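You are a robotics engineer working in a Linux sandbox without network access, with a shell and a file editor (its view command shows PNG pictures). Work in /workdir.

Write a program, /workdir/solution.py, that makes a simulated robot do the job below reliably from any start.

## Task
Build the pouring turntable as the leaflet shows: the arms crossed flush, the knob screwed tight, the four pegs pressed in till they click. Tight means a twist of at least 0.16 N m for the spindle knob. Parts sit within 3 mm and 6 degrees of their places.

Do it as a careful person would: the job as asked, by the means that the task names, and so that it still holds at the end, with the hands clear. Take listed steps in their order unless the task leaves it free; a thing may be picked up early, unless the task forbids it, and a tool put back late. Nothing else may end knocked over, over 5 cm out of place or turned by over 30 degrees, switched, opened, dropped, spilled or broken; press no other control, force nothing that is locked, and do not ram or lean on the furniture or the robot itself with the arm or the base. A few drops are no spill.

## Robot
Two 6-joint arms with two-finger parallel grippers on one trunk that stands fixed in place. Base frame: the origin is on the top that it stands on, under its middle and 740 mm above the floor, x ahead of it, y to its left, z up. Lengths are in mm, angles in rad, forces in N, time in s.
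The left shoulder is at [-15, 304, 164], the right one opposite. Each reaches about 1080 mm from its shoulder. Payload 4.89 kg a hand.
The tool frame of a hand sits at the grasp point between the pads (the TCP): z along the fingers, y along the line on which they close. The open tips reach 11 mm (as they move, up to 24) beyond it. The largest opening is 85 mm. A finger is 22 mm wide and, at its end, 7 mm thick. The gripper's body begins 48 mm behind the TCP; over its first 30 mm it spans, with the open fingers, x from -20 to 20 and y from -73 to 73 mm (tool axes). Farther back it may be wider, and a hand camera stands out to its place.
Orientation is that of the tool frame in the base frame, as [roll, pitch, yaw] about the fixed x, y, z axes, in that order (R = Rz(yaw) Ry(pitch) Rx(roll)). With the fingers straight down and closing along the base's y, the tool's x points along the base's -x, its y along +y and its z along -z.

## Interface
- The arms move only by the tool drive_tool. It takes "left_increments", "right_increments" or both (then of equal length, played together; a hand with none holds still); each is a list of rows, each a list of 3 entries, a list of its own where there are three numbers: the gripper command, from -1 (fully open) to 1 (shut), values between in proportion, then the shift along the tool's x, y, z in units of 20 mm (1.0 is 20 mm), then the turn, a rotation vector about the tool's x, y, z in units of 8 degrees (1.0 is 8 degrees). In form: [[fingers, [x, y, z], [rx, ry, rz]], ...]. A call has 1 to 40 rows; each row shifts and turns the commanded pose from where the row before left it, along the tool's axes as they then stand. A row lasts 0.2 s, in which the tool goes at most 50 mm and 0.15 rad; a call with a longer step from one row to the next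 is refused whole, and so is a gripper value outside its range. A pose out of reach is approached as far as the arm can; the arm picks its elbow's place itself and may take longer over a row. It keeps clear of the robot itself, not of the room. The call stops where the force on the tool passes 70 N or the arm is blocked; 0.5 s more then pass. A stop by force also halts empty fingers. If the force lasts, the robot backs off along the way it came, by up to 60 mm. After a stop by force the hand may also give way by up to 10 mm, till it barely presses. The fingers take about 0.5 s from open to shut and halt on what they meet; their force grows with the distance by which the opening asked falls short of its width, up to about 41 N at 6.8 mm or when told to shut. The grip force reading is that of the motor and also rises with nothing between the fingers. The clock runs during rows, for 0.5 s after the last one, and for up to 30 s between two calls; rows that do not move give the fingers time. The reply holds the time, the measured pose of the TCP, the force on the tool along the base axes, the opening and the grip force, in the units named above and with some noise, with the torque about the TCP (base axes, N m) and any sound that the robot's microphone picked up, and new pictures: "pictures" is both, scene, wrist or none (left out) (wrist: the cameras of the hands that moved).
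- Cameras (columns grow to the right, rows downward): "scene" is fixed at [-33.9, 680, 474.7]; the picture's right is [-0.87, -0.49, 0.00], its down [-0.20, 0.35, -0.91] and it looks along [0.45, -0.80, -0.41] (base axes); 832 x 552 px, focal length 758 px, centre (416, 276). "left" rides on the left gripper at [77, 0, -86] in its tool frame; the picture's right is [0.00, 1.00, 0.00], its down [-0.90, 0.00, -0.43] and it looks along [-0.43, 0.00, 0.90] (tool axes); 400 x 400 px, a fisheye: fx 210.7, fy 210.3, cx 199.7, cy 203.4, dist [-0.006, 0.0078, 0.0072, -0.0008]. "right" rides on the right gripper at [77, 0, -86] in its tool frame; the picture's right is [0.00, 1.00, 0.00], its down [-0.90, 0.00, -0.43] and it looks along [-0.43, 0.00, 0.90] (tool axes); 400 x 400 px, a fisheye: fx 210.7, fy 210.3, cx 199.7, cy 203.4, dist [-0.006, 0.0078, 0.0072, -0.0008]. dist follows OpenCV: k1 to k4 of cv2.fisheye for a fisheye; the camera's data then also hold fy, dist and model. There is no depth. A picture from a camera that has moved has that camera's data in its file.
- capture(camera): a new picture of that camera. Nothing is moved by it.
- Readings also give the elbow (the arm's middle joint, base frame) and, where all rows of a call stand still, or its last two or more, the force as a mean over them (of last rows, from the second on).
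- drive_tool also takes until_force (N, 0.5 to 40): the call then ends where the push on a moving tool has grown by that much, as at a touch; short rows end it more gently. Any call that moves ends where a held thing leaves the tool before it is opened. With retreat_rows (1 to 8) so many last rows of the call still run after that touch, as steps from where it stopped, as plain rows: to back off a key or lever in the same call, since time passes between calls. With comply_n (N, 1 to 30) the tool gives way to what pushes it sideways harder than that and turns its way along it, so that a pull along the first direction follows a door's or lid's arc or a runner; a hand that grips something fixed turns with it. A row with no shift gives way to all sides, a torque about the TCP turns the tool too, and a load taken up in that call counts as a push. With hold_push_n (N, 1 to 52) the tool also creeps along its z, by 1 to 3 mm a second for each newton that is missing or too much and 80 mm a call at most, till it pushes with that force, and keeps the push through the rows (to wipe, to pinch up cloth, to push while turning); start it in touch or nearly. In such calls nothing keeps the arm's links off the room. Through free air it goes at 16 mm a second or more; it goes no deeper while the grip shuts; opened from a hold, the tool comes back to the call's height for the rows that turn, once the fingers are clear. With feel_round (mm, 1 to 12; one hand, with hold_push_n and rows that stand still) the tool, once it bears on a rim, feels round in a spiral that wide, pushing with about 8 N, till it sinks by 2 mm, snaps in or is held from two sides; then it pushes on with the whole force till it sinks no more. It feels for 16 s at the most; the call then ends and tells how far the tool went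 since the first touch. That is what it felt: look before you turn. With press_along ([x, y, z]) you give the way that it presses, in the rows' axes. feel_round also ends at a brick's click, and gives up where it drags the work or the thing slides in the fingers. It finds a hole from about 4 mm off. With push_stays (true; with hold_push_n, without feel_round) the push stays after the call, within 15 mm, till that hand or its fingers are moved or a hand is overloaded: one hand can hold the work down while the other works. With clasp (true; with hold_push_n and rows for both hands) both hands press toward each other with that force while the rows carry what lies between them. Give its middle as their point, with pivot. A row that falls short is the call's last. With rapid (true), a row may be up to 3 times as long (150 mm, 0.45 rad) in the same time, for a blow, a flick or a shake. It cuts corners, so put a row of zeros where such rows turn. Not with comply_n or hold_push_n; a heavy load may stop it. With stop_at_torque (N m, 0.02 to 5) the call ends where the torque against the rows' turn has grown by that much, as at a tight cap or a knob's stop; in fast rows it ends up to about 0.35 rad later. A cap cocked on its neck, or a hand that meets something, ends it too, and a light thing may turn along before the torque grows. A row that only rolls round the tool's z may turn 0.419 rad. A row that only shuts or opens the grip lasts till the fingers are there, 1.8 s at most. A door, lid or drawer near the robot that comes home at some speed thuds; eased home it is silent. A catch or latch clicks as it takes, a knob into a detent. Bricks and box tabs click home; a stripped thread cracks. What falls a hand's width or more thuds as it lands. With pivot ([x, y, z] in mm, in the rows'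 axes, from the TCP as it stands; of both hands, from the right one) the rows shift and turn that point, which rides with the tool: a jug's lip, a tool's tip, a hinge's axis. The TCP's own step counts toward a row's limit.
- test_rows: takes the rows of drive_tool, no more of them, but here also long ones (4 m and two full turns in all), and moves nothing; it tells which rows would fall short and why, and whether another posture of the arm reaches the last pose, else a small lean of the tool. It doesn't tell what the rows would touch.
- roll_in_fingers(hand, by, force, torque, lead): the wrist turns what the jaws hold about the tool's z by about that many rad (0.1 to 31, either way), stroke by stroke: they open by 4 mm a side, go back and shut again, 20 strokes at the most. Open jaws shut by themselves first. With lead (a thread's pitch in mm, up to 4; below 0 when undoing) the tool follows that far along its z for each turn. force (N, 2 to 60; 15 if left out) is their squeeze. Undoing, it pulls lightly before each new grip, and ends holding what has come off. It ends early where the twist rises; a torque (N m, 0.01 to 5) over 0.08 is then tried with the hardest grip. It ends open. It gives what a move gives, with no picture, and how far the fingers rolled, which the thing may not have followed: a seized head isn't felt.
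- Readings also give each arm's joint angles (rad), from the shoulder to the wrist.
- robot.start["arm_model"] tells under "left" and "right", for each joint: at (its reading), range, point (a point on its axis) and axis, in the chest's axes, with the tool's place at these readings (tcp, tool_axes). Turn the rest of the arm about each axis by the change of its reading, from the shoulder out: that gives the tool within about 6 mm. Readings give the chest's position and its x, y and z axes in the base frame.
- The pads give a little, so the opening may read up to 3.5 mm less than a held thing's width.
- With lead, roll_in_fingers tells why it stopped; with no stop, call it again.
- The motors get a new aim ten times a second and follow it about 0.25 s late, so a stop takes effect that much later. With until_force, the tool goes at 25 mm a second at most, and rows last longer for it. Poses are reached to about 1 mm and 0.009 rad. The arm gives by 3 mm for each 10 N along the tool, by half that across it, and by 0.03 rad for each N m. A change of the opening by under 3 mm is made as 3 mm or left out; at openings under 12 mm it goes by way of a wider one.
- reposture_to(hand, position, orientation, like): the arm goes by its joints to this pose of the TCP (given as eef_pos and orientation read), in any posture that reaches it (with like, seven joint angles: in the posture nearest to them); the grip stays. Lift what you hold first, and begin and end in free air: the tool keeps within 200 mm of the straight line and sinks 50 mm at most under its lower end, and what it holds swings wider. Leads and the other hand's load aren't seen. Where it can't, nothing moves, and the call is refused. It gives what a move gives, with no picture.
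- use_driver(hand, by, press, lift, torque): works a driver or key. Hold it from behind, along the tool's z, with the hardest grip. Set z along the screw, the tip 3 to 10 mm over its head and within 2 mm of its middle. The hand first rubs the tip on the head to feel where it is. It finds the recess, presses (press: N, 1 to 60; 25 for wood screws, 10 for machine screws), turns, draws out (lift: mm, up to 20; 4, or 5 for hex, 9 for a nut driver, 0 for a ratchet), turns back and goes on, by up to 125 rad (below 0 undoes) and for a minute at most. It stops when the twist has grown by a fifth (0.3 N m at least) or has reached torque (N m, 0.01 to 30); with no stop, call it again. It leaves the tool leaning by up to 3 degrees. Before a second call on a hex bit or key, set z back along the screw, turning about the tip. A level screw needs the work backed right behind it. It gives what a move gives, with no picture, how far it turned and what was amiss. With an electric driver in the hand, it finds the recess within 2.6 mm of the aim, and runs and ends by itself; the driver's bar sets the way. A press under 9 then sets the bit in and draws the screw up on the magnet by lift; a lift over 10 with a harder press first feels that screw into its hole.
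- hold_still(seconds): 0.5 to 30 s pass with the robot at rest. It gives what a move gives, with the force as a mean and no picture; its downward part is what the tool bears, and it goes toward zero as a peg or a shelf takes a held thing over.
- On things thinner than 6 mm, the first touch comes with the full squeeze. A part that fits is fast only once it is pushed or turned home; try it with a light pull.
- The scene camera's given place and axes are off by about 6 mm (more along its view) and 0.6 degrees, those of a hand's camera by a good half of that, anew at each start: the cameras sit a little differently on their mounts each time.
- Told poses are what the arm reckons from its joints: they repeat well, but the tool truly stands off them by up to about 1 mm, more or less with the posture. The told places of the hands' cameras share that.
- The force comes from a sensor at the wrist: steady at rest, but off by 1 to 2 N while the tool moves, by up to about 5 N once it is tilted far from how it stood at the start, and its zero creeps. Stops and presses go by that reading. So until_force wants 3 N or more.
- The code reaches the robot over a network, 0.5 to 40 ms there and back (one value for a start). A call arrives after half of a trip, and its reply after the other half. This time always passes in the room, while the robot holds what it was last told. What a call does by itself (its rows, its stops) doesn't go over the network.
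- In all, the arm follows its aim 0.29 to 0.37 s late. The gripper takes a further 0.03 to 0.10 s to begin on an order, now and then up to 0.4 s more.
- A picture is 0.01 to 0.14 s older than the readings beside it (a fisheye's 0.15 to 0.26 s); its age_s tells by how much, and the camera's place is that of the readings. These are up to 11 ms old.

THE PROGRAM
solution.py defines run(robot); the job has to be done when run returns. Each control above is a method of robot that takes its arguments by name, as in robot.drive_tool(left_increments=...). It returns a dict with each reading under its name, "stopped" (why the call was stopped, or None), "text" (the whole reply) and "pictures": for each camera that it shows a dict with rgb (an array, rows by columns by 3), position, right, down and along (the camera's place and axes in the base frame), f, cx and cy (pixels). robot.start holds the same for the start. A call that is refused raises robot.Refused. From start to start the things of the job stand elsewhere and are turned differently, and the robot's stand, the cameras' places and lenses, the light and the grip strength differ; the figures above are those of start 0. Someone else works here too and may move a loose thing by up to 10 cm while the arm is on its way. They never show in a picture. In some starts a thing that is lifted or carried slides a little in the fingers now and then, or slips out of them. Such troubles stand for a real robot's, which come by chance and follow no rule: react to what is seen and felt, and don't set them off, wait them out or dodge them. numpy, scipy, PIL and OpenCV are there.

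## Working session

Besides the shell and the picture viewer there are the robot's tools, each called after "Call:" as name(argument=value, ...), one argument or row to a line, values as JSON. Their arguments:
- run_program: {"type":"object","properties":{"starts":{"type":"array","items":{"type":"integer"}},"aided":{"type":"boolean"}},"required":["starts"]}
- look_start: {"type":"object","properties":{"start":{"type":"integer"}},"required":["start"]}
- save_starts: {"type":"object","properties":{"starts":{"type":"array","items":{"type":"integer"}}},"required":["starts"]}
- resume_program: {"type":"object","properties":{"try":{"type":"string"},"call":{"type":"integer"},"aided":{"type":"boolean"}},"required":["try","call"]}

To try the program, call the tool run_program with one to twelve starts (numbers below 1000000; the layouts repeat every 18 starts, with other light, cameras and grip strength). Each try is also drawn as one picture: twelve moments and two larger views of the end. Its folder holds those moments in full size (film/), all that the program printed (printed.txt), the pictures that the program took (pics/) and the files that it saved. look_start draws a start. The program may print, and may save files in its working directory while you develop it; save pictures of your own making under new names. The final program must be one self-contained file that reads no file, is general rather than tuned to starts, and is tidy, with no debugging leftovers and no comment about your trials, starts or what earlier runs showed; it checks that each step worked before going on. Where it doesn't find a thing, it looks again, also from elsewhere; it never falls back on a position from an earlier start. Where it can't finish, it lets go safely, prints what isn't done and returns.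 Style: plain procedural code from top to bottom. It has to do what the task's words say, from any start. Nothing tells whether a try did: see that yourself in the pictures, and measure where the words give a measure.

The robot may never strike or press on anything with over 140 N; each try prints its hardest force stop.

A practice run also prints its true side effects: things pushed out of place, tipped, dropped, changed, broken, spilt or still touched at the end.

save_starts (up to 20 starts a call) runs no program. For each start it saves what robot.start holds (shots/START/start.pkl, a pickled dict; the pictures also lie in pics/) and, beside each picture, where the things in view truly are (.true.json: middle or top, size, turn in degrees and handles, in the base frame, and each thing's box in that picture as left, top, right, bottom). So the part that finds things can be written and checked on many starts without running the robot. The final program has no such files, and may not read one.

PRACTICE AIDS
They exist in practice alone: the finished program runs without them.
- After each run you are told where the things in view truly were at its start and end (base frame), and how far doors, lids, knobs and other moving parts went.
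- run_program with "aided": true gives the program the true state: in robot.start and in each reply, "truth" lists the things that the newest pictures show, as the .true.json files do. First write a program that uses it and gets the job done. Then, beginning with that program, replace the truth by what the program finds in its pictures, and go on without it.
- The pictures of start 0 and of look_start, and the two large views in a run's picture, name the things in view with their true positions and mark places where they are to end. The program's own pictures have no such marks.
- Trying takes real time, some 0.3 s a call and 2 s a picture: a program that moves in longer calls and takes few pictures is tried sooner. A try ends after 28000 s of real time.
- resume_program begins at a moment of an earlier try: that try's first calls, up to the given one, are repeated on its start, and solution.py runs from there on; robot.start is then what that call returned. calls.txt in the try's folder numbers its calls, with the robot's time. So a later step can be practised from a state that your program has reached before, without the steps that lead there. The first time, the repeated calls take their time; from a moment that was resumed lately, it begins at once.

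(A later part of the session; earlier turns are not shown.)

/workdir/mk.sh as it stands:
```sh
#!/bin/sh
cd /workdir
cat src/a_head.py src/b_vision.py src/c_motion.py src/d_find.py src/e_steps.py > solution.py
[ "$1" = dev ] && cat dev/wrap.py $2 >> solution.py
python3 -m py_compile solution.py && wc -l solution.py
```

```bash
cd /workdir && cat src/c_motion.py src/d_find.py
```

```text
# ---------------------------------------------------------------- moving

def tool():
    return tool_place(state['reading'])


def down(position, yaw, lean=0.0):
    """A place of the tool with the fingers down. At yaw 0 the camera is on the robot's side."""
    return place(position, (0, 0, yaw)) @ np.diag([-1.0, 1, -1, 1]) @ place(turn=(0, lean, 0))


def at_height(where, z):
    return shifted(where, (0, 0, z - where[2, 3]))


def wrap(angle, period=2 * np.pi):
    return (angle + period / 2) % period - period / 2


def hand_yaw(where):
    return np.arctan2(-where[0, 1], where[1, 1])


def wrist_angle(where):
    """The left arm's last joint with the hand at a place."""
    x, y = where[:2, 3] - SWING_AXIS['left']
    return wrap(hand_yaw(where) - np.arctan2(y, x) - np.arcsin(WRIST_OFFSET / np.hypot(x, y)))


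def grip_command(opening):
    return float(np.clip(1 - 2 * opening / 85, -1, 1))


def rows_through(start, goals, opening, step, turn=0.14, hand='left'):
    """Rows along straight lines through the goals, turning the way that the wrist's range allows."""
    rows = []
    for goal in goals:
        spin = wrap(hand_yaw(goal) - hand_yaw(start))
        if hand == 'left':
            spin += 2 * np.pi * round((wrist_angle(goal) - wrist_angle(start) - spin) / (2 * np.pi))
        rest = Rotation.from_matrix((inverse(place(turn=(0, 0, spin)) @ start) @ goal)[:3, :3]).as_rotvec()
        shift = goal[:3, 3] - start[:3, 3]
        count = int(np.ceil(max(np.linalg.norm(shift) / step, (abs(spin) + np.linalg.norm(rest)) / turn, 1)))
        before = start
        for share in np.arange(1, count + 1) / count:
            after = place(turn=(0, 0, share * spin)) @ start @ place(turn=share * rest)
            after[:3, 3] = start[:3, 3] + share * shift
            change, before = inverse(before) @ after, after
            rotation = Rotation.from_matrix(change[:3, :3]).as_rotvec(degrees=True)
            rows.append([grip_command(opening), (change[:3, 3] / 20).tolist(), (rotation / 8).tolist()])
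        start = goal
    return rows


def move(goals, opening=None, step=40, rest=1, loaded=False, **options):
    """Drives the left hand through the goals and rests for some rows; gives the last reply.

    A loaded hand stands off its aim, so it goes on from that aim and not from where it is.
    """
    if opening is not None:
        state['opening'] = opening
    start = state['aim'] if loaded else tool()
    rows = rows_through(start, goals, state['opening'], step)
    rows += [[grip_command(state['opening']), [0, 0, 0], [0, 0, 0]]] * rest
    for first in range(0, len(rows), 40):
        last = first + 40 >= len(rows)
        asked = {key: value for key, value in options.items() if last or key != 'pictures'}
        state['reading'] = state['robot'].drive_tool(left_increments=rows[first:first + 40], **asked)
        if state['reading']['stopped']:
            break
    ended_early = state['reading']['stopped'] or 'hold_push_n' in options
    state['aim'] = tool() if ended_early else (goals[-1] if goals else start)
    return state['reading']


def distance(first, second):
    return np.linalg.norm(first[:3, 3] - second[:3, 3])


def look(goals=(), rest=2, **options):
    """Goes through the goals, lets the hand come to rest and gives its camera's view."""
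    reading = move(list(goals), rest=rest, pictures='wrist', **options)
    if 'left' not in (reading['pictures'] or {}):
        reading = {**reading, 'pictures': state['robot'].capture(camera='left')['pictures']}
    return make_view(reading)


def way_to(goal):
    """Goals that lead the hand to a place at a height that clears everything on the table."""
    here = tool()
    if np.linalg.norm(here[:2, 3] - goal[:2, 3]) < 8 and abs(wrap(hand_yaw(here) - hand_yaw(goal))) < 0.2:
        return [goal]
    height = max(TRAVEL, min(here[2, 3], goal[2, 3]))
    return ([at_height(here, height)] * int(here[2, 3] < height - 5)
            + [at_height(goal, height)] * int(goal[2, 3] < height - 5) + [goal])


def reachable(goals):
    if any(abs(wrist_angle(goal)) > 2.9 for goal in goals):
        return False
    rows = rows_through(tool(), goals, state['opening'], step=120, turn=0.5)
    return 'would fall short' not in state['robot'].test_rows(left_increments=rows[:40])['text']


def move_right(goals, opening=85, step=48, rest=0):
    """Drives the right hand through the goals; tells whether it got there."""
    rows = rows_through(tool_place(state['reading'], 'right'), goals, opening, step, hand='right')
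    rows += [[grip_command(opening), [0, 0, 0], [0, 0, 0]]] * rest
    for first in range(0, len(rows), 40):
        state['reading'] = state['robot'].drive_tool(right_increments=rows[first:first + 40])
        if state['reading']['stopped']:
            return False
    return True


def way_out(hand):
    """Goals that bring a hand which stands behind the leaflet's top edge over it to the front."""
    start = tool_place(state['reading'], hand)
    if start[0, 3] < LEAFLET_X or abs(start[1, 3]) > LEAFLET_Y:
        return []
    raised = at_height(start, max(start[2, 3], OVER_LEAFLET))
    return [raised, shifted(raised, (LEAFLET_X - 50 - start[0, 3], 0, 0))]


def swing_right_arm(last):
    """Swings the right arm round, fingers down, till its first joint stands at an angle."""
    start = tool_place(state['reading'], 'right')
    first = state['reading']['right_joint angles'][0]
    goals = [down((*start[:2, 3], 235), hand_yaw(start))]
    for angle in np.linspace(first, last, 11)[1:]:
        xy = SWING_AXIS['right'] + apply(place(turn=(0, 0, angle)), (430, WRIST_OFFSET, 0))[:2]
        goals.append(down((*xy, 235), hand_yaw(start) + angle - first))
    move_right(goals)


# ---------------------------------------------------------------- finding things

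def lookout(spot, **options):
    return look(way_to(down(spot[:3], spot[3])), **options)


def view_middle(view, z):
    """The point at height z in the middle of the picture's free part."""
    eye = camera_place(view)
    ray = eye[:3, :3] @ (0, -0.3, 1)
    return eye[:3, 3] + ray * (z - eye[2, 3]) / ray[2]


def best_fit(name, guesses, view, slack, search):
    """The best of the fits from some guesses; the knob's eight corners may point any way."""
    if name == KNOB:
        guesses = [guess @ place(turn=(0, 0, turn)) for guess in guesses for turn in np.radians([0, 15, 30])]
        slack = (*slack[:5], 0.2)
    return max((fit(name, guess, [view], slack, search) for guess in guesses), key=lambda result: result[1])


def fit_in_plane(name, guess, view, search=5):
    """Fits a part that has guess's height and lean, within some pixels of guess."""
    if name not in ARMS:
        return best_fit(name, [guess], view, (5, 5, 0, 0, 0, 0), search)
    slack = (5, 5, 0, 0, 0, 0.06)
    best, level = (guess, 0.0), levelled(guess)
    for side, turn in itertools.product((0, -7, 7), (0, -0.05, 0.05)):
        where = fit(name, level @ place((0, side, 0), (0, 0, turn)) @ inverse(level) @ guess, [view], slack, search)[0]
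        found = fit(name, slid_along(view, name, where, 16 * search), [view], slack, 0)
        best = max(best, found, key=lambda result: result[1])
        if best[1] > 0.8:
            break
    return best


def fit_lying(guess, view, search):
    """Fits a peg that lies on its side, on the line of sight to the head of guess."""
    head = peg_head(guess)
    ray = camera_place(view)[:3, 3] - head
    guesses = [place(head + ray * (z - head[2]) / ray[2], (0, 0, yaw)) @ place((0, PEG_HEAD, 0), (np.pi / 2, 0, 0))
               for z in (10, 23) for yaw in np.arange(8) * np.pi / 8]
    return best_fit(PEG, guesses, view, (5, 5, 4, 0.05, 0, 0.3), search)


def fit_loose(name, guess, view, search=5):
    """Fits a part near guess: lying as guess does, or else askew or on its side if that explains much more."""
    where, quality = fit_in_plane(name, guess, view, search)
    colour = coloured(view, name, where)
    if quality > 0.8 or colour < 0.15:
        return where, quality
    level = levelled(where)
    ray = camera_place(view)[:3, 3] - level[:3, 3]
    leans = circle(0, 0.3, 0, 6)
    if name in ARMS:
        leans = [(roll, 0, 0) for roll in (-0.75, -0.3, 0.3, 0.75)] + [(0, -0.08, 0), (0, 0.08, 0)]
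    guesses = [shifted(level, ray * rise / ray[2]) @ place(turn=lean) for rise in (0, 8, 20) for lean in leans]
    on_side = at_height(levelled(guess), TRAY_FLOOR + SIZE[name][1] / 2)
    fits = [fit_in_plane(name, on_side @ place(turn=(roll, 0, 0)), view, search)
            for roll in (-np.pi / 2, np.pi / 2) if name in ARMS]
    slack = (5, 5, 6, 0.2, 0.05, 0.06) if name in ARMS else (5, 5, 6, 0.2, 0.2, 0)
    fits.append(best_fit(name, [where] + guesses + [result[0] for result in fits], view, slack, search))
    if name == PEG:
        fits.append(fit_lying(where, view, search))
    askew, better = max(fits, key=lambda result: result[1])
    likely = better > max(quality + 0.12, 0.7) and askew[2, 3] > 0 and coloured(view, name, askew) > colour - 0.3
    return (askew, better) if likely else (where, quality)


def spot_parts(view, name, least):
    """The places of the parts of one kind that show in a view with some least quality, the surest first."""
    height = SIZE[name][2]
    floor = RACK_FLOOR if name == PEG else TRAY_FLOOR
    top = RIMS[name][-1][1] if name in RIMS else height / 2
    found = []
    for guess in candidates(view, name, view_middle(view, floor + height / 2 + top), 200):
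        fitting = fit_loose if name == state['to do'][0] and not found else fit_in_plane
        where, quality = fitting(name, shifted(guess, (0, 0, -top)), view)
        if quality > least and coloured(view, name, where) > (0.3 if name in ARMS else 0.6):
            found.append((quality, where))
    kept = []
    for _, where in sorted(found, key=lambda item: -item[0]):
        if all(distance(where, other) > 12 for other in kept):
            kept.append(where)
    return kept


def note_parts(view, lenient):
    """Takes in where the loose parts lie that show in a view; if lenient, the next part may show poorly."""
    for name in dict.fromkeys(state['to do']):
        found = [where for where in spot_parts(view, name, 0.48 if lenient and name == state['to do'][0] else 0.62)
                 if np.linalg.norm(where[:2, 3] - state['foot'][:2, 3]) > 20]
        if name == PEG:
            found += [old for old in state['loose'][name] if all(distance(old, new) > 12 for new in found)]
        if found:
            state['loose'][name] = found if name == PEG else found[:1]


def find_part(name):
    """Takes a part's place from the notes, or else looks for it, beginning near where it was last seen."""
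    near = state['last seen'].get(name, LOOKOUTS[1 if name in ARMS else 2][:2])
    spots = sorted(LOOKOUTS, key=lambda spot: np.linalg.norm(np.subtract(spot[:2], near)))
    for lenient, spot in itertools.product((False, True), spots):
        if state['loose'][name]:
            break
        note_parts(lookout(spot, opening=85), lenient)
    if not state['loose'][name]:
        raise Unfinished(f"the {name} can't be found")
    where = state['loose'][name].pop(0)
    state['last seen'][name] = where[:2, 3]
    return where


def find_foot():
    for spot in LOOKOUTS:
        view = lookout(spot)
        for guess in candidates(view, FOOT, view_middle(view, 12), 200):
            where, quality = fit(FOOT, at_height(guess, 49), [view], (10, 10, 10, 0, 0, 0))
            if quality > 0.6 and coloured(view, FOOT, where) > 0.4:
                state['foot'] = at_height(where, 49)
                return
    raise Unfinished("the foot can't be found")


def calibrate_camera():
    """Looks at the foot from all round to learn how the camera sits on the hand."""
    for _ in range(3):
        state['mount'] = told_mount(state['robot'].start)
        find_foot()
        views = []
        for yaw, lean, reach, side in ((0, 0, 120, 0), (-1, 0, 200, 0), (-1.6, -0.35, 125, 0), (-2, 0.3, 150, 0),
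                                       (-3, 0, 125, 0), (-2, 0, 125, 50), (-1, 0, 125, -50), (0, 0, 200, 0),
                                       (1, 0, 130, 0)):
            goal = down((*state['foot'][:2, 3], 0), yaw, lean) @ place((0, side, -reach))
            views.append(look([goal]))
        fits = [fit_mount(views, state['foot'], depth) for depth in (-9, -6, -3, 0, 3, 6, 9)]
        error, state['mount'], state['foot'] = min(fits, key=lambda result: result[0])
        if error < 0.28:
            return
    raise Unfinished("the hand's camera can't be calibrated")


def see_foot(view):
    """Brings the foot's place up to date; tells whether it shows where it was."""
    where, quality = fit(FOOT, state['foot'], [view], (4, 4, 0, 0, 0, 0), 6)
    if quality > 0.45:
        state['foot'] = where
    return quality > 0.45
```

```bash
cd /workdir && cat src/e_steps.py
```

```text
# ---------------------------------------------------------------- picking up

def grip_at(name, where, yaw):
    """The tool's place for taking a part. The hand leans with an arm and has its middle under the camera."""
    if lying(name, where):
        return down(peg_head(where), yaw) @ place((0, 0, -LYING_GRIP))
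    if name not in ARMS:
        return down(where[:3, 3], yaw) @ place((0, 0, -GRIP_HEIGHT[name]))
    up = max((sign * where[:3, axis] for sign in (-1, 1) for axis in (1, 2)), key=lambda normal: normal[2])
    lean = np.cross((0, 0, 1), up)
    lean *= min(np.arccos(min(up[2], 1)), MOST_LEAN) / (np.linalg.norm(lean) + 1e-9)
    return place(where[:3, 3], lean) @ down((0, 0, 0), yaw) @ place((-ARM_GRIP, 0, -GRIP_HEIGHT[name]))


def finger_room(name, where, yaw):
    """How far each open finger would stay from the other loose parts."""
    fingers = apply(grip_at(name, where, yaw), [(0, side * (SIZE[name][1] / 2 + 13), 0) for side in (-1, 1)])
    room = np.full(2, 25.0)
    for other, places in state['loose'].items():
        for there in places:
            if distance(there, where) > 10:
                local = np.abs(apply(inverse(there), fingers)[:, :2])
                local[:, 0] = np.maximum(local[:, 0] - (SIZE[other][0] - SIZE[other][1]) / 2, 0)
                room = np.minimum(room, np.linalg.norm(local, axis=1) - SIZE[other][1] / 2 - 13)
    return room


def aligned(name, where, yaw):
    """The heading of the hand nearest to yaw that lies along an arm or a lying peg."""
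    if name in ARMS or lying(name, where):
        return yaw + wrap(heading(where) + np.pi / 2 * (name == PEG) - yaw, np.pi)
    return yaw


def turn_cross(cross):
    """Straddles the black arm with open fingers and turns the cross to a heading."""
    goals = [on_spindle(SEAT[BLACK], yaw) @ down((70, 0, 22), 0) for yaw in np.linspace(state['cross'], cross, 12)]
    move(way_to(shifted(goals[0], (0, 0, 30))), opening=SIZE[BLACK][1] + 14)
    if not move(goals[:1], step=8, rest=0, until_force=6)['stopped']:
        move([], opening=SIZE[BLACK][1] + 3, rest=2)
        move(goals, rest=3)
        state['cross'] = hand_yaw(tool())
    let_go(BLACK)


def make_room(where):
    """Turns the cross away from a part near it; gives the hand's best heading for taking that part."""
    x, y = where[:2, 3] - state['foot'][:2, 3]
    if TEAL in state['to do'] or np.hypot(x, y) > NEAR_CROSS:
        return -np.pi / 2
    cross = wrap(np.arctan2(y, x), np.pi / 2) - np.pi / 4
    if abs(wrap(cross - state['cross'], np.pi / 2)) > 0.12:
        turn_cross(cross)
    return np.arctan2(-y, -x)


def choose_yaw(name, where, avoid):
    """A heading of the hand that reaches the part and leaves the fingers room."""
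    best = 0 if name in ARMS else make_room(where)
    yaws = sorted((aligned(name, where, yaw) for yaw in best + np.radians(np.arange(-180, 180, 15))),
                  key=lambda yaw: 6 * abs(wrap(yaw - best)) - min(*finger_room(name, where, yaw), 15))
    period = 2 * np.pi if name in ARMS or lying(name, where) else np.pi
    yaws = sorted(yaws, key=lambda yaw: sum(abs(wrap(yaw - bad, period)) < 0.5 for bad in avoid))
    for yaw in yaws:
        grip = grip_at(name, where, yaw)
        if reachable(way_to(shifted(grip, (0, 0, 45))) + [grip]):
            return yaw
    raise Unfinished(f'the {name} lies out of reach')


def gripping(name):
    narrowest = SIZE[name][2 if name in ARMS else 1]
    return state['opening'] == 0 and narrowest - 5.5 < state['reading']['left_finger_gap'] < SIZE[name][1] + 3.5


def in_tool(name, view, where):
    """A part's place in the tool's frame, with its x turned as near to the hand's heading as its shape allows."""
    held = inverse(view['tool']) @ where
    turn = heading(down((0, 0, 0), 0) @ held)
    return held @ place(turn=(0, 0, (wrap(turn, np.pi) if name in ARMS else 0) - turn))


def let_go(name):
    move([], opening=SIZE[name][1] + 14, rest=3)
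    move([tool() @ place((0, 0, -20)), down((*tool()[:2, 3], 150), hand_yaw(tool()))], step=20, rest=0)


def draw_clear(where, yaw):
    """Spreads the fingers in the black arm's notch and draws it away from what lies close beside it."""
    room = finger_room(BLACK, where, yaw)
    away = grip_at(BLACK, where, yaw)[:3, 1] * 15 * np.sign(room[1] - room[0])
    notch = down(where[:3, 3], wrap(yaw, np.pi) - np.pi / 2) @ place((0, 0, -finger_reach(0) - 2.5))
    move(way_to(shifted(notch, (0, 0, 20))), opening=0)
    if not move([notch], step=5, rest=0, until_force=6)['stopped']:
        move([], opening=NOTCH - 9, rest=3)
        move([shifted(tool(), away)], step=4, until_force=10)
        move([], opening=0, rest=3)
    move([shifted(tool(), (0, 0, 45))])


def reach_round(name, where, blocked):
    """Brings the open fingers down round a part; gives its place if they are ready to close on it.

    blocked lists the hand's headings at which something was in the way.
    """
    yaw = choose_yaw(name, where, blocked)
    upright = grip_at(name, where if lying(name, where) else levelled(where), yaw)
    state['taken at'].setdefault(name, upright)
    above = look(way_to(shifted(upright, (0, 0, 45))), opening=SIZE[name][1] + (7 if blocked else 14))
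    where, quality = fit_loose(name, where, above, 10)
    if quality < 0.55 or coloured(above, name, where) < 0.15:
        return None
    yaw = aligned(name, where, yaw)
    grip = grip_at(name, where, yaw)
    move([grip @ place((0, 0, -35))], rest=0)
    short = SHALLOW_GRIP if name in ARMS and len(blocked) > 1 else 0
    if move([grip @ place((0, 0, -short))], step=10, rest=0, until_force=8)['stopped']:
        blocked.append(yaw)
        move([tool() @ place((0, 0, -2))])
    near = look()
    where, quality = fit_loose(name, where, near, 3)
    raised = fit(name, where, [above, near], (3, 3, 3, 0, 0, 0), 0)[0]
    if abs(raised[2, 3] - where[2, 3]) > 2.5:
        where, quality = fit_in_plane(name, raised, near, 3)
    off = apply(inverse(tool()), grip_at(name, where, yaw)[:3, 3])
    centred = quality > 0.45 and np.linalg.norm(off[:2]) < 3
    if centred and off[2] < 2.5 + SHALLOW_GRIP * (len(blocked) > 1):
        return where
    move([tool() @ place((0, 0, -45))])
    if centred and name == BLACK and len(blocked) > 1 and min(finger_room(name, where, yaw)) < 0:
        draw_clear(where, yaw)
        blocked.clear()
    elif quality > 0.45:
        state['loose'][name].insert(0, where)
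    return None


def righting_turn(name, view, held):
    """How far a gripped arm has to be turned about its length to lie right way up."""
    upright = view['tool'] @ down(held[:3, 3], 0)
    on_side = view['gap'] < np.mean(SIZE[name][1:])
    right_way_up = notch_evidence(view, upright) * (1 if name == BLACK else -1)
    handicaps = {-np.pi / 2: 0, np.pi / 2: 0} if on_side else {0: 0, np.pi: right_way_up}
    return max(handicaps, key=lambda turn: fit_in_plane(name, upright @ place(turn=(-turn, 0, 0)), view, 2)[1]
               - handicaps[turn])


def turn_over(name, held, turn):
    """Has the right hand take a held arm by its end and turn it about its length; then sets it down."""
    move(way_to(down((*HANDOVER[:2], TRAVEL), np.pi / 2)) + [down(HANDOVER, np.pi / 2, HANDOVER_SLOPE)], step=25)
    end = tool() @ place(held[:3, 3] + (SIZE[name][0] / 2 - 11, 0, 0), (0, -np.pi / 2, 0))
    swing_right_arm(HELPING)
    move_right([end @ place((0, 0, -100)), end @ place((0, 0, -45))], opening=50, step=25)
    if gripping(name) and move_right([end], opening=50, step=8, rest=1) and move_right([], opening=0, rest=5):
        if state['reading']['right_finger_gap'] > SIZE[name][2] - 5:
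            move([], opening=56, rest=3)
            move_right([end @ place(turn=(0, 0, part)) for part in np.linspace(0, turn, 28)], opening=0, rest=2)
            move([], opening=0, rest=5)
    move_right([], opening=50, rest=4)
    move_right([tool_place(state['reading'], 'right') @ place((0, 0, -100))], opening=50, step=20)
    put_back(name)
    swing_right_arm(PARKED)


def stand_up(view, where):
    """Lays a gripped, lying peg where the black arm lay, takes it anew with a leaning hand and stands it up."""
    near_end = peg_head(where) + view['tool'][:3, 0] * (SIZE[PEG][2] / 2 - PEG_HEAD)
    head_first = likeness(PEG, sample(view['rgb'], project(view, near_end + circle(0, 1.5, 0, 8)))).mean() > 0.5
    floor = state['taken at'][BLACK][:3, 3] - (0, 0, GRIP_HEIGHT[BLACK] + SIZE[BLACK][2] / 2)
    head = floor + (0, 0, SIZE[PEG][1] / 2)
    laid = down(head, np.pi / 2 if head_first else -np.pi / 2) @ place((0, 0, -LYING_GRIP))
    move([at_height(tool(), TRAVEL)], step=5, rest=0, until_force=15)
    move(way_to(shifted(laid, (0, 0, 12))))
    if gripping(PEG):
        move([laid], step=3, rest=0, until_force=4)
    laid_down = gripping(PEG)
    let_go(PEG)
    if not laid_down:
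        return
    hold = place((3, 0, -LYING_GRIP - 3))
    grip = down(head, np.pi / 2, RAISING_LEAN) @ hold
    move(way_to(shifted(grip, (0, 0, 25))), opening=45)
    move([grip], step=5, rest=0, until_force=6)
    move([], opening=0, rest=5)
    standing = place(floor + (0, 0, SIZE[PEG][2] / 2))
    stood = down(peg_head(standing), np.pi / 2, RAISING_LEAN + np.pi / 2) @ hold
    move([shifted(grip, (0, 0, 40)), shifted(stood, (0, 0, 30)), shifted(stood, (0, 0, 6))], step=15, rest=2)
    move([shifted(stood, (0, 0, -2))], step=1, rest=0, until_force=3)
    move([], opening=45, rest=4)
    move([tool() @ place((0, 0, -40)), down((*floor[:2], TRAVEL), np.pi / 2)], step=20)
    state['loose'][PEG].insert(0, standing)
    state['last seen'][PEG] = floor[:2]


def pick_up(name):
    """Takes a part and lifts it a little; gives its place in the tool's frame.

    A part that lies askew, wrong way up or hemmed in is first laid properly where it came from.
    """
    blocked = []
    for _ in range(12):
        where = reach_round(name, find_part(name), blocked)
        if where is None:
            continue
        view = look(opening=0, rest=4)
        if not gripping(name) or view['gap'] > SIZE[name][1] + 1.2:
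            blocked.append(hand_yaw(tool()))
            let_go(name)
            continue
        if lying(name, where):
            stand_up(view, where)
            blocked.clear()
            continue
        fits = [fit_in_plane(name, where, view, search) for search in (4, 1)]
        held = in_tool(name, view, max(fits, key=lambda result: result[1])[0])
        turn = righting_turn(name, view, held) if name in ARMS else 0
        deep = held[2, 3] < GRIP_HEIGHT[name] + 4 or distance(tool(), state['taken at'][name]) < 15
        ready = deep and tilt(where) < 0.04 and not turn
        if ready:
            state['taken at'][name] = tool()
        move([shifted(tool(), (0, 0, 20))], step=8, rest=0)
        if ready and gripping(name):
            return held
        if turn and gripping(name):
            turn_over(name, held, turn)
        else:
            put_back(name)
        blocked.clear()
    raise Unfinished(f"the {name} can't be picked up")


def see_held(name, view, held):
    """The part's place in the tool's frame, and whether it shows well. An arm that slides also dips."""
    before = view['tool'] @ held
    guesses = [shifted(before, (0, 0, -slide)) @ place(turn=(0, np.radians(dip) * (name in ARMS), 0))
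               for slide, dip in ((0, 0), (2, -2), (4, -4), (6, -6), (-1.5, 3), (-3, 6))]
    where, quality = best_fit(name, guesses, view, (0.4, 0.4, 1.2, 0.003, 0.015, 0.01), 0)
    if quality < 0.6 or abs(where[2, 3] - before[2, 3]) < 1.3:
        where, quality = best_fit(name, [before], view, (1, 1, 0, 0, 0, 0.02), 0)
    return (in_tool(name, view, where) if quality > 0.5 else held), gripping(name) and quality > 0.5


def put_back(name):
    """Sets a held part down again where it was taken from; one that is stuck stays where it is."""
    if gripping(name) and not move([at_height(tool(), TRAVEL)], step=5, rest=0, until_force=15)['stopped']:
        move(way_to(shifted(state['taken at'][name], (0, 0, 30))))
        move([state['taken at'][name]], step=5, rest=0, until_force=4)
        state['last seen'][name] = tool()[:2, 3]
    let_go(name)


# ---------------------------------------------------------------- the spindle

def on_spindle(z, yaw):
    return place((*state['foot'][:2, 3], z), (0, 0, yaw))


def carrying(held, where):
    """The tool's place that brings a held part to where."""
    return where @ inverse(held)


def see_arm(name, view, yaw):
    """An arm's place on the spindle, looked for about a heading and then all round; None if it doesn't show."""
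    for span in (9, 90):
        guesses = [on_spindle(SEAT[name], yaw + turn) for turn in np.radians(np.arange(-span, span + 1, 3))]
        guesses = [guess for guess in guesses if coloured(view, name, guess) > 0.3]
        if guesses:
            where, quality = best_fit(name, guesses, view, (0.4, 0.4, 0.5, 0.005, 0.015, 0.06), 0)
            if quality > 0.45:
                return where
    return None


def hover_over_spindle(name, held, yaw):
    """Holds a part just over the spindle; gives its place in the tool's frame, or None if the grip is lost."""
    top = SPINDLE_TOP + SIZE[name][2] / 2
    for _ in range(3):
        view = look(way_to(carrying(held, on_spindle(top + 25, yaw))))
        held, well_held = see_held(name, view, held)
        if not well_held:
            return None
        if not see_foot(view):
            find_foot()
            continue
        black = see_arm(BLACK, view, state['cross']) if name == TEAL else None
        if black is not None:
            state['cross'] = heading(black)
            yaw += wrap(state['cross'] + np.pi / 2 - yaw, np.pi)
        held, well_held = see_held(name, look([carrying(held, on_spindle(top + 6, yaw))]), held)
        move([carrying(held, on_spindle(top + 2, yaw))])
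        return held if well_held else None
    raise Unfinished("the foot doesn't stay in sight")


def over_seat(name, held):
    return (tool() @ held)[2, 3] - SEAT[name]


def lower(name, held, force):
    """Lowers a held part toward its seat till it touches."""
    move([shifted(tool(), (0, 0, -4 - over_seat(name, held)))], step=2.5, rest=0, until_force=force)


def slide_down(name, held):
    """Works a part down the spindle, feeling round where it catches; gives its place in the tool's frame."""
    for attempt, force in enumerate((4, 7, 4, 4, 4)):
        if attempt > 1:
            move([], rest=3, hold_push_n=6, feel_round=3)
        lower(name, held, force)
        held = see_held(name, look(), held)[0]
        if over_seat(name, held) < 2 or not gripping(name):
            break
    return held


def shows_seated(name, yaw):
    """Looks whether a part lies at its seat; one that shows higher up the spindle is noted as loose."""
    view = look(way_to(down(on_spindle(150, 0)[:3, 3], yaw)))
    see_foot(view)
    guesses = [on_spindle(z, yaw) for z in np.arange(SEAT[name], SPINDLE_TOP + 14, 3)]
    where, quality = best_fit(name, guesses, view, (0.5, 0.5, 2, 0, 0, 0.06 * (name in ARMS)), 0)
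    if quality < 0.6 or coloured(view, name, where) < 0.3:
        return False
    if where[2, 3] > SEAT[name] + 2.5:
        state['loose'][name] = [where]
    return where[2, 3] <= SEAT[name] + 2.5


def thread_on(name):
    """Takes a ring or an arm and slides it down the spindle; tells whether it lies at its seat."""
    yaw = {BLACK: state['cross'], TEAL: state['cross'] + np.pi / 2}.get(name, -np.pi / 2)
    held = pick_up(name)
    for _ in range(3):
        held = hover_over_spindle(name, held, yaw)
        if held is None:
            break
        held = slide_down(name, held)
        if not gripping(name):
            break
        if over_seat(name, held) < 2:
            let_go(name)
            return True
        move([shifted(tool(), (0, 0, SPINDLE_TOP + 25 - SEAT[name] - over_seat(name, held)))], step=8)
    put_back(name)
    return shows_seated(name, yaw)


def screw_on_knob():
    """Takes the knob, sets it on the thread and screws it down; tells whether it is tight."""
    yaw = -np.pi / 4
    held = hover_over_spindle(KNOB, pick_up(KNOB), yaw)
    if held is None:
        put_back(KNOB)
        shows_seated(KNOB, yaw)
        return False
    lower(KNOB, held, 4)
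    turns = 0
    for _ in range(6):
        state['reading'] = state['robot'].roll_in_fingers(hand='left', by=12, lead=THREAD_PITCH, torque=KNOB_TORQUE)
        turns += state['reading']['fingers rolled'] / (2 * np.pi)
        tight = 'rose to the torque' in state['reading']['text']
        if tight:
            break
    let_go(KNOB)
    if not tight or (turns < LEAST_TURNS and not shows_seated(KNOB, yaw)):
        raise Unfinished("the knob doesn't screw down tight")
    return True


# ---------------------------------------------------------------- the pegs

def hole_place(arm, yaw):
    """The top of the arm's end hole toward a heading, with x pointing outward."""
    flip = np.pi * (abs(wrap(heading(arm) - yaw)) > np.pi / 2)
    top = arm @ place(turn=(0, 0, flip)) @ place((PEG_CIRCLE, 0, SIZE[BLACK][2] / 2))
    return place((*top[:2, 3], ARM_TOP), (0, 0, heading(top)))


def peg_over(hole, held, out, z, lean):
    """The tool's place with the peg's tip out and z from the hole, its top leaning outward."""
    peg = hole @ place((out, 0, z), (0, np.radians(lean), 0)) @ place((0, 0, SIZE[PEG][2] / 2))
    return carrying(held, peg)


def choose_twist(hole, held):
    """A turn of the hand about the peg with which the arm reaches the hole."""
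    for angle in np.radians([0, 25, -25, 50, -50]):
        twist = place(turn=(0, 0, angle))
        goals = [peg_over(hole, held @ twist, 0, z, lean) for z, lean in ((24, 0), (-7, PEG_LEAN), (-20, PRESS_LEAN))]
        if reachable(way_to(goals[0]) + goals[1:]):
            return twist
    raise Unfinished("a peg's hole is out of reach")


def tip_depth(held):
    return ARM_TOP - apply(tool() @ held, (0, 0, -SIZE[PEG][2] / 2))[2]


def force_in(frame):
    return frame[:3, :3].T @ state['reading']['left_force']


def enter_hole(hole, held):
    """Dips the leaning stem's edge into the hole, slides it to the wall and rights it."""
    move([peg_over(hole, held, 2.5, 6, PEG_LEAN)], step=8, rest=2)
    zero = force_in(hole)
    move([peg_over(hole, held, 2.5, -5, PEG_LEAN)], step=3, rest=0)
    for out in np.arange(1.2, -2.5, -0.7):
        move([peg_over(hole, held, out, -6.5, PEG_LEAN)], loaded=True, rest=2)
        if force_in(hole)[0] - zero[0] > 3.5:
            break
    move([peg_over(hole, held, out + 0.6 * share, -6.5 - 2.5 * share, PEG_LEAN + (PRESS_LEAN - PEG_LEAN) * share)
          for share in np.linspace(0, 1, 8)[1:]], loaded=True)
    move([peg_over(hole, held, out + 1, -18, PRESS_LEAN)], step=2, loaded=True, rest=0, until_force=4)
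    move([], rest=2)
    return tip_depth(held) - 0.45 * (force_in(hole)[2] - zero[2]) > 8.5


def press_home():
    """Presses the peg down step by step; tells whether it clicked."""
    for _ in range(12):
        reading = move([shifted(state['aim'], (0, 0, -2))], loaded=True, rest=2)
        if 'snap' in reading['text']:
            return True
        if reading['left_force'][2] > 24:
            break
    return False


def find_hole(quarter, view=None):
    """The hole at a quarter of the cross, brought up to date by a view if its arm shows there."""
    name, yaw = ARMS[quarter % 2], state['cross'] + quarter * np.pi / 2
    arm = None if view is None else see_arm(name, view, yaw)
    if arm is not None:
        state['cross'] += wrap(heading(arm) - yaw, np.pi)
    return hole_place(on_spindle(SEAT[name], yaw) if arm is None else arm, yaw)


def set_peg(quarter):
    """Takes a peg and presses it into the hole at a quarter of the cross; tells whether it clicked."""
    held = pick_up(PEG)
    for _ in range(8):
        expected = find_hole(quarter)
        twist = choose_twist(expected, held)
        view = look(way_to(peg_over(expected, held @ twist, 0, 24, 0)))
        held, well_held = see_held(PEG, view, held)
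        if not well_held:
            break
        if not see_foot(view):
            find_foot()
            continue
        hole = find_hole(quarter, view)
        if distance(hole, expected) > 15:
            continue
        if enter_hole(hole, held @ twist) and press_home():
            move([shifted(state['aim'], (0, 0, 16))], step=3, loaded=True)
            let_go(PEG)
            return True
        move([shifted(state['aim'], (0, 0, 30))], step=5, loaded=True, rest=0)
    put_back(PEG)
    return False


def check_pegs():
    """Looks from above whether all four pegs stand in their holes."""
    for yaw in (-np.pi / 2, 0, -np.pi / 2):
        view = look(way_to(down((*state['foot'][:2, 3], 220), yaw) @ place((-35, 0, 0))), opening=85)
        if not see_foot(view):
            find_foot()
        elif all(coloured(view, PEG, at_height(find_hole(quarter, view), SEAT[PEG])) > 0.5 for quarter in range(4)):
            return
    raise Unfinished('not all of the pegs show in their holes')


# ---------------------------------------------------------------- the job

def fit_part(name):
    """One go at the next part; tells whether it then sits in its place."""
    if name == PEG:
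        return set_peg(len(state['to do']) - 2)
    return screw_on_knob() if name == KNOB else thread_on(name)


def build():
    move(way_out('left'), step=15)
    move(way_to(down(LOOKOUTS[0][:3], 0)))
    move_right(way_out('right'), step=15)
    swing_right_arm(PARKED)
    calibrate_camera()
    while state['to do']:
        name = state['to do'][0]
        if not any(fit_part(name) for _ in range(6)):
            raise Unfinished(f"the {name} doesn't go into its place")
        state['to do'].pop(0)
    check_pegs()


def run(robot):
    order = [BEARING, HUB, BLACK, TEAL, COLLAR, KNOB, PEG, PEG, PEG, PEG]
    state.update({'robot': robot, 'reading': robot.start, 'opening': 85, 'white': None, 'cross': -np.pi / 4,
                  'to do': order, 'loose': {name: [] for name in order}, 'last seen': {}, 'taken at': {}})
    try:
        build()
    except (Unfinished, robot.Refused) as trouble:
        print(f'Not finished: {trouble}.')
        if state['to do']:
            print(f"Still to fit: {', '.join(state['to do'])}.")
        if state['to do'] and gripping(state['to do'][0]):
            put_back(state['to do'][0])
    move(way_to(down(REST, 0)))
```

```bash
cd /workdir && cat dev/res.py dev/b8.py dev/b7.py dev/wrap.py; tail -5 runs/051_start1034/calls.txt; ls runs/051_start1034
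```

```text
# res.py RUN CALL body.py -> dev/_r.py : restores the state and runs body()
exec(open('/workdir/dev/t0.py').read())
run,k=sys.argv[1],int(sys.argv[2]); C=load(run); c=C[k]
foot=[TR(C[i],FOOT) for i in C if i<=k and TR(C[i],FOOT)][-1][0]['centre']
blk=[TR(C[i],BLACK) for i in C if i<=k and TR(C[i],BLACK) and TR(C[i],BLACK)[0]['centre'][2]>60]
cross=np.radians((blk[-1][0]['yaw']+135)%180-135) if blk else -np.pi/4
HOME={m:[(TR(C[i],m)[0]['centre'],TR(C[i],m)[0]['yaw']) for i in sorted(C) if TR(C[i],m)][0] for m in ARMS}
gap=c['left_finger_gap']; n=c['todo'][0]
open('/workdir/dev/_r.py','w').write(f'''
HOME={HOME}
def _run(robot):
    order=[BEARING,HUB,BLACK,TEAL,COLLAR,KNOB,PEG]
    state.update({{'robot':robot,'reading':robot.start,'opening':{0 if abs(gap-SIZE[n][1]+1)<3 else gap},'white':np.array({c['white'].tolist()}),'cross':{cross},
      'to do':{c['todo']},'loose':{{n:[] for n in order}},'last seen':{{}},'mount':np.array({c['mount'].tolist()}),'foot':place({foot})}})
    state['aim']=tool(); state['taken at']={{n:tool() for n in order}}
    body()
'''+open(sys.argv[3]).read())
def body():
    state['to do'][:]=[n for n in state['to do'] if n==PEG]
    state['taken at'][BLACK]=grip_at(BLACK,place(HOME[BLACK][0]),wrap(np.radians(HOME[BLACK][1]),np.pi))
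    state['taken at'].pop(PEG)
    while state['to do']:
        if not any(fit_part(PEG) for _ in range(6)): raise Unfinished('peg')
        state['to do'].pop(0)
    check_pegs()
    move(way_to(down(REST, 0)))
def drop_on_way(name,goal,share):
    rows=rows_through(tool(),way_to(goal),0,40)
    k=max(2,int(share*len(rows)))
    for r in rows[k:]: r[0]=grip_command(SIZE[name][1]+12)
    state['reading']=state['robot'].drive_tool(left_increments=rows[:k+3]); state['aim']=tool()
    log('DROP',name,k,len(rows),tool()[:3,3].round())
    move([],opening=85,rest=8)
def body():
    note_parts(lookout(LOOKOUTS[2],opening=85),False)
    for quarter,share in zip((0,1,2,3),SHARES):
        held=pick_up(PEG)
        drop_on_way(PEG,peg_over(find_hole(quarter),held,0,24,0),share)
    seen={}
    for spot in LOOKOUTS:
        lookout(spot)
        for t in state['reading'].get('truth',[]):
            if t['name']=='canvas peg': seen[tuple(np.round(np.array(t['centre'])/10))]=(t['centre'],t['tilt'],t['yaw'],round(np.linalg.norm(np.subtract(t['centre'][:2],state['foot'][:2,3]))))
    print(state['foot'][:2,3],list(seen.values()))

# ======== practice wrapper
import sys, pickle, time as _time, traceback, functools
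np.set_printoptions(suppress=True, precision=2, linewidth=250)
_LOG=open('log.txt','w'); _CALLS=[]; _DEPTH=[0]
def log(*a): print('  '*_DEPTH[0]+' '.join(str(x) for x in a),file=_LOG,flush=True)
def _fmt(x):
    if isinstance(x,np.ndarray) and x.shape==(4,4):
        return f"<{x[0,3]:.1f},{x[1,3]:.1f},{x[2,3]:.1f} h{np.degrees(heading(x)):.1f} t{np.degrees(tilt(x)):.1f}>"
    if isinstance(x,dict): return 'view' if 'lens' in x else 'dict'
    if isinstance(x,(list,tuple)): return '['+', '.join(_fmt(v) for v in x)+']'
    if isinstance(x,(float,np.floating)): return f'{x:.2f}'
    return str(x)
def _trace(name,enter=False):
    f=globals()[name]
    def g(*a,**k):
        if enter: log('>>',name,_fmt(a))
        _DEPTH[0]+=1
        try: r=f(*a,**k)
        finally: _DEPTH[0]-=1
        log('<<' if enter else '==',name,'' if enter else _fmt(a),'->',_fmt(r)); return r
    globals()[name]=g
class _Proxy:
    def __init__(s,r): s.r=r; s.start=r.start; s.Refused=r.Refused; s.n=0; s.pics=0
    def __getattr__(s,name):
        f=getattr(s.r,name)
        def g(**k):
            r=f(**k); s.n+=1
            if name=='test_rows':
                log(f'#{s.n} test_rows',r['text'][:160].replace('\n',' ')); return r
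            extra=[l[:100].replace('(left hand): the force on the tool changed by as much as was asked; the commanded p','') for l in r['text'].split('\n') if l and not l.startswith(('left_','right_','chest','clock','left joints','right joints','picture','truth'))]
            opts={a:(len(b) if 'incr' in a else b) for a,b in k.items()}
            if 'left_eef_pos' in r:
                T=tool_place(r)
                log(f"#{s.n} {name[:5]} {list(opts.values())} t{r['clock']:.0f} {r['left_eef_pos']} y{np.degrees(hand_yaw(T)):.1f} F{r['left_force']} gap{r['left_finger_gap']}",*extra)
                if 'right_increments' in k: log(f"     R {r['right_eef_pos']} F{r['right_force']} gap{r['right_finger_gap']} q{r['right_joint angles']} elbow{r['right_elbow']}")
            rec={a:b for a,b in r.items() if a not in('pictures',)}; rec.update(call=s.n,kind=name,opts=opts,mount=state.get('mount'),white=state.get('white'),todo=list(state.get('to do',[])))
            for cam,p in (r.get('pictures') or {}).items():
                s.pics+=1; rec['pic']={a:b for a,b in p.items() if a!='rgb'}; rec['png']=cv2.imencode('.png',np.asarray(p['rgb']))[1]
                if r.get('truth') and state.get('to do') and 'left_eef_pos' in r:
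                    for t in r['truth']:
                        n={'spindle foot':FOOT,'spindle knob':KNOB,'canvas peg':PEG}.get(t['name'],t['name'])
                        if n==state['to do'][0] and np.linalg.norm(np.subtract(t['centre'],T[:3,3]))<(130 if n!=PEG else 70):
                            log('     truth',n,t['centre'],'yaw',t['yaw'],'tilt',t['tilt'],'in tool',apply(inverse(T),t['centre']).round(1))
            _CALLS.append(rec); return r
        return g
for _n in ('fit_part','pick_up','reach_round','put_back','draw_clear','turn_over','stand_up','turn_cross','thread_on','screw_on_knob','set_peg','enter_hole','press_home','calibrate_camera','hover_over_spindle'): _trace(_n,True)
for _n in globals().get('_TRACED',('see_held','see_foot','see_arm','choose_yaw','spot_parts','shows_seated','choose_twist','find_part','righting_turn')): _trace(_n)
_bf=best_fit
def best_fit(name,guesses,view,slack,search):
    r=_bf(name,guesses,view,slack,search)
    if 'spot_parts' not in [sys._getframe(i).f_code.co_name for i in (2,3,4)]: log('   fit',sys._getframe(1).f_code.co_name,name,_fmt(r),'col %.2f'%coloured(view,name,r[0]))
    return r
_fu=fit_in_plane
def fit_in_plane(name,guess,view,*a):
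    r=_fu(name,guess,view,*a)
    if a and name in ARMS: log('   fit upright',name,_fmt(r),'col %.2f'%coloured(view,name,r[0]))
    return r
_fl=fit_loose
def fit_loose(name,guess,view,*a):
    r=_fl(name,guess,view,*a)
    if a or tilt(r[0])>0.01: log('   fit loose',name,_fmt(r),'col %.2f'%coloured(view,name,r[0]))
    return r
_run=run
def run(robot):
    p=_Proxy(robot)
    try: _run(p)
    except Exception: log(traceback.format_exc()); print(traceback.format_exc()[-900:])
    log('mount',state['mount'][:3,3]); print('left',state['to do'],'clock',state['reading']['clock'],'calls',p.n,'pics',p.pics)
    pickle.dump(_CALLS,open('calls.pkl','wb'))
143 444.6 s drive_tool
144 446.4 s drive_tool
145 449.0 s drive_tool
146 450.9 s drive_tool
147 455.1 s drive_tool
calls.pkl
calls.txt
film
film.png
log.txt
pics
printed.txt
solution.py
```

```bash
cd /workdir && python3 dev/res.py 046_start1034 102 dev/b8.py && ./mk.sh dev dev/_r.py
```

```text
1340 solution.py
```

Call:
resume_program(
  try="051_start1034",
  call=147,
  aided=true,
)

```text
start 1034: the program ran to its end; ended at 761 s after 171 calls; force stops 0; side effects: none; picture: runs/052_start1034/film.png
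truly, at the start (base frame, mm): spindle foot middle [239.0, 12.0, 49.0], turned 144.0 degrees; ball bearing middle [200.0, -208.0, 10.0], turned 95.0 degrees; hub disc middle [214.0, -307.0, 12.0], turned 95.0 degrees; nylon collar middle [274.0, -201.0, 9.0], turned 95.0 degrees; black arm middle [327.0, 368.0, 12.0], turned 177.0 degrees; teal arm middle [323.0, 298.0, 12.0], turned 177.0 degrees; spindle knob middle [294.0, -300.0, 17.0], turned 95.0 degrees; canvas peg middle [347.0, -174.0, 24.0], turned 95.0 degrees; canvas peg middle [352.0, -224.0, 24.0], turned 95.0 degrees; canvas peg middle [357.0, -274.0, 24.0], turned 95.0 degrees; canvas peg middle [361.0, -324.0, 24.0], turned 95.0 degrees; turntable leaflet middle [542.0, -7.0, 133.0], turned -92.0 degrees; turntable parts tray middle [280.0, -256.0, 9.0], turned -85.0 degrees
truly, at the end (base frame, mm): spindle foot middle [238.0, 13.0, 49.0], turned 144.0 degrees; hub disc middle [239.0, 13.0, 54.0], turned 100.0 degrees; nylon collar middle [238.0, 13.0, 83.0], turned 60.0 degrees; black arm middle [238.0, 13.0, 70.0], turned 98.0 degrees; teal arm middle [238.0, 13.0, 70.0], turned -173.0 degrees; spindle knob middle [238.0, 13.0, 101.0], turned 148.0 degrees; canvas peg middle [126.0, -2.0, 84.0], turned 89.0 degrees; canvas peg middle [223.0, 125.0, 84.0], turned 142.0 degrees; canvas peg middle [254.0, -98.0, 85.0], turned 112.0 degrees; canvas peg middle [350.0, 28.0, 84.0], turned -57.0 degrees; turntable arms tray middle [325.0, 333.0, 6.0], turned -93.0 degrees; yellow t-shirt middle [265.0, 605.0, 22.0], its own corners (two of the hem, then the upper outer ends) [[316.0, 628.0, 3.0], [261.0, 599.0, 2.0], [233.0, 667.0, 1.0], [309.0, 490.0, 1.0]], the middle of its top edge [220.0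, 570.0, 2.0], 22% lying open; turntable leaflet middle [542.0, -7.0, 133.0], turned -92.0 degrees
left [] clock 761.3 calls 171 pics 25
```

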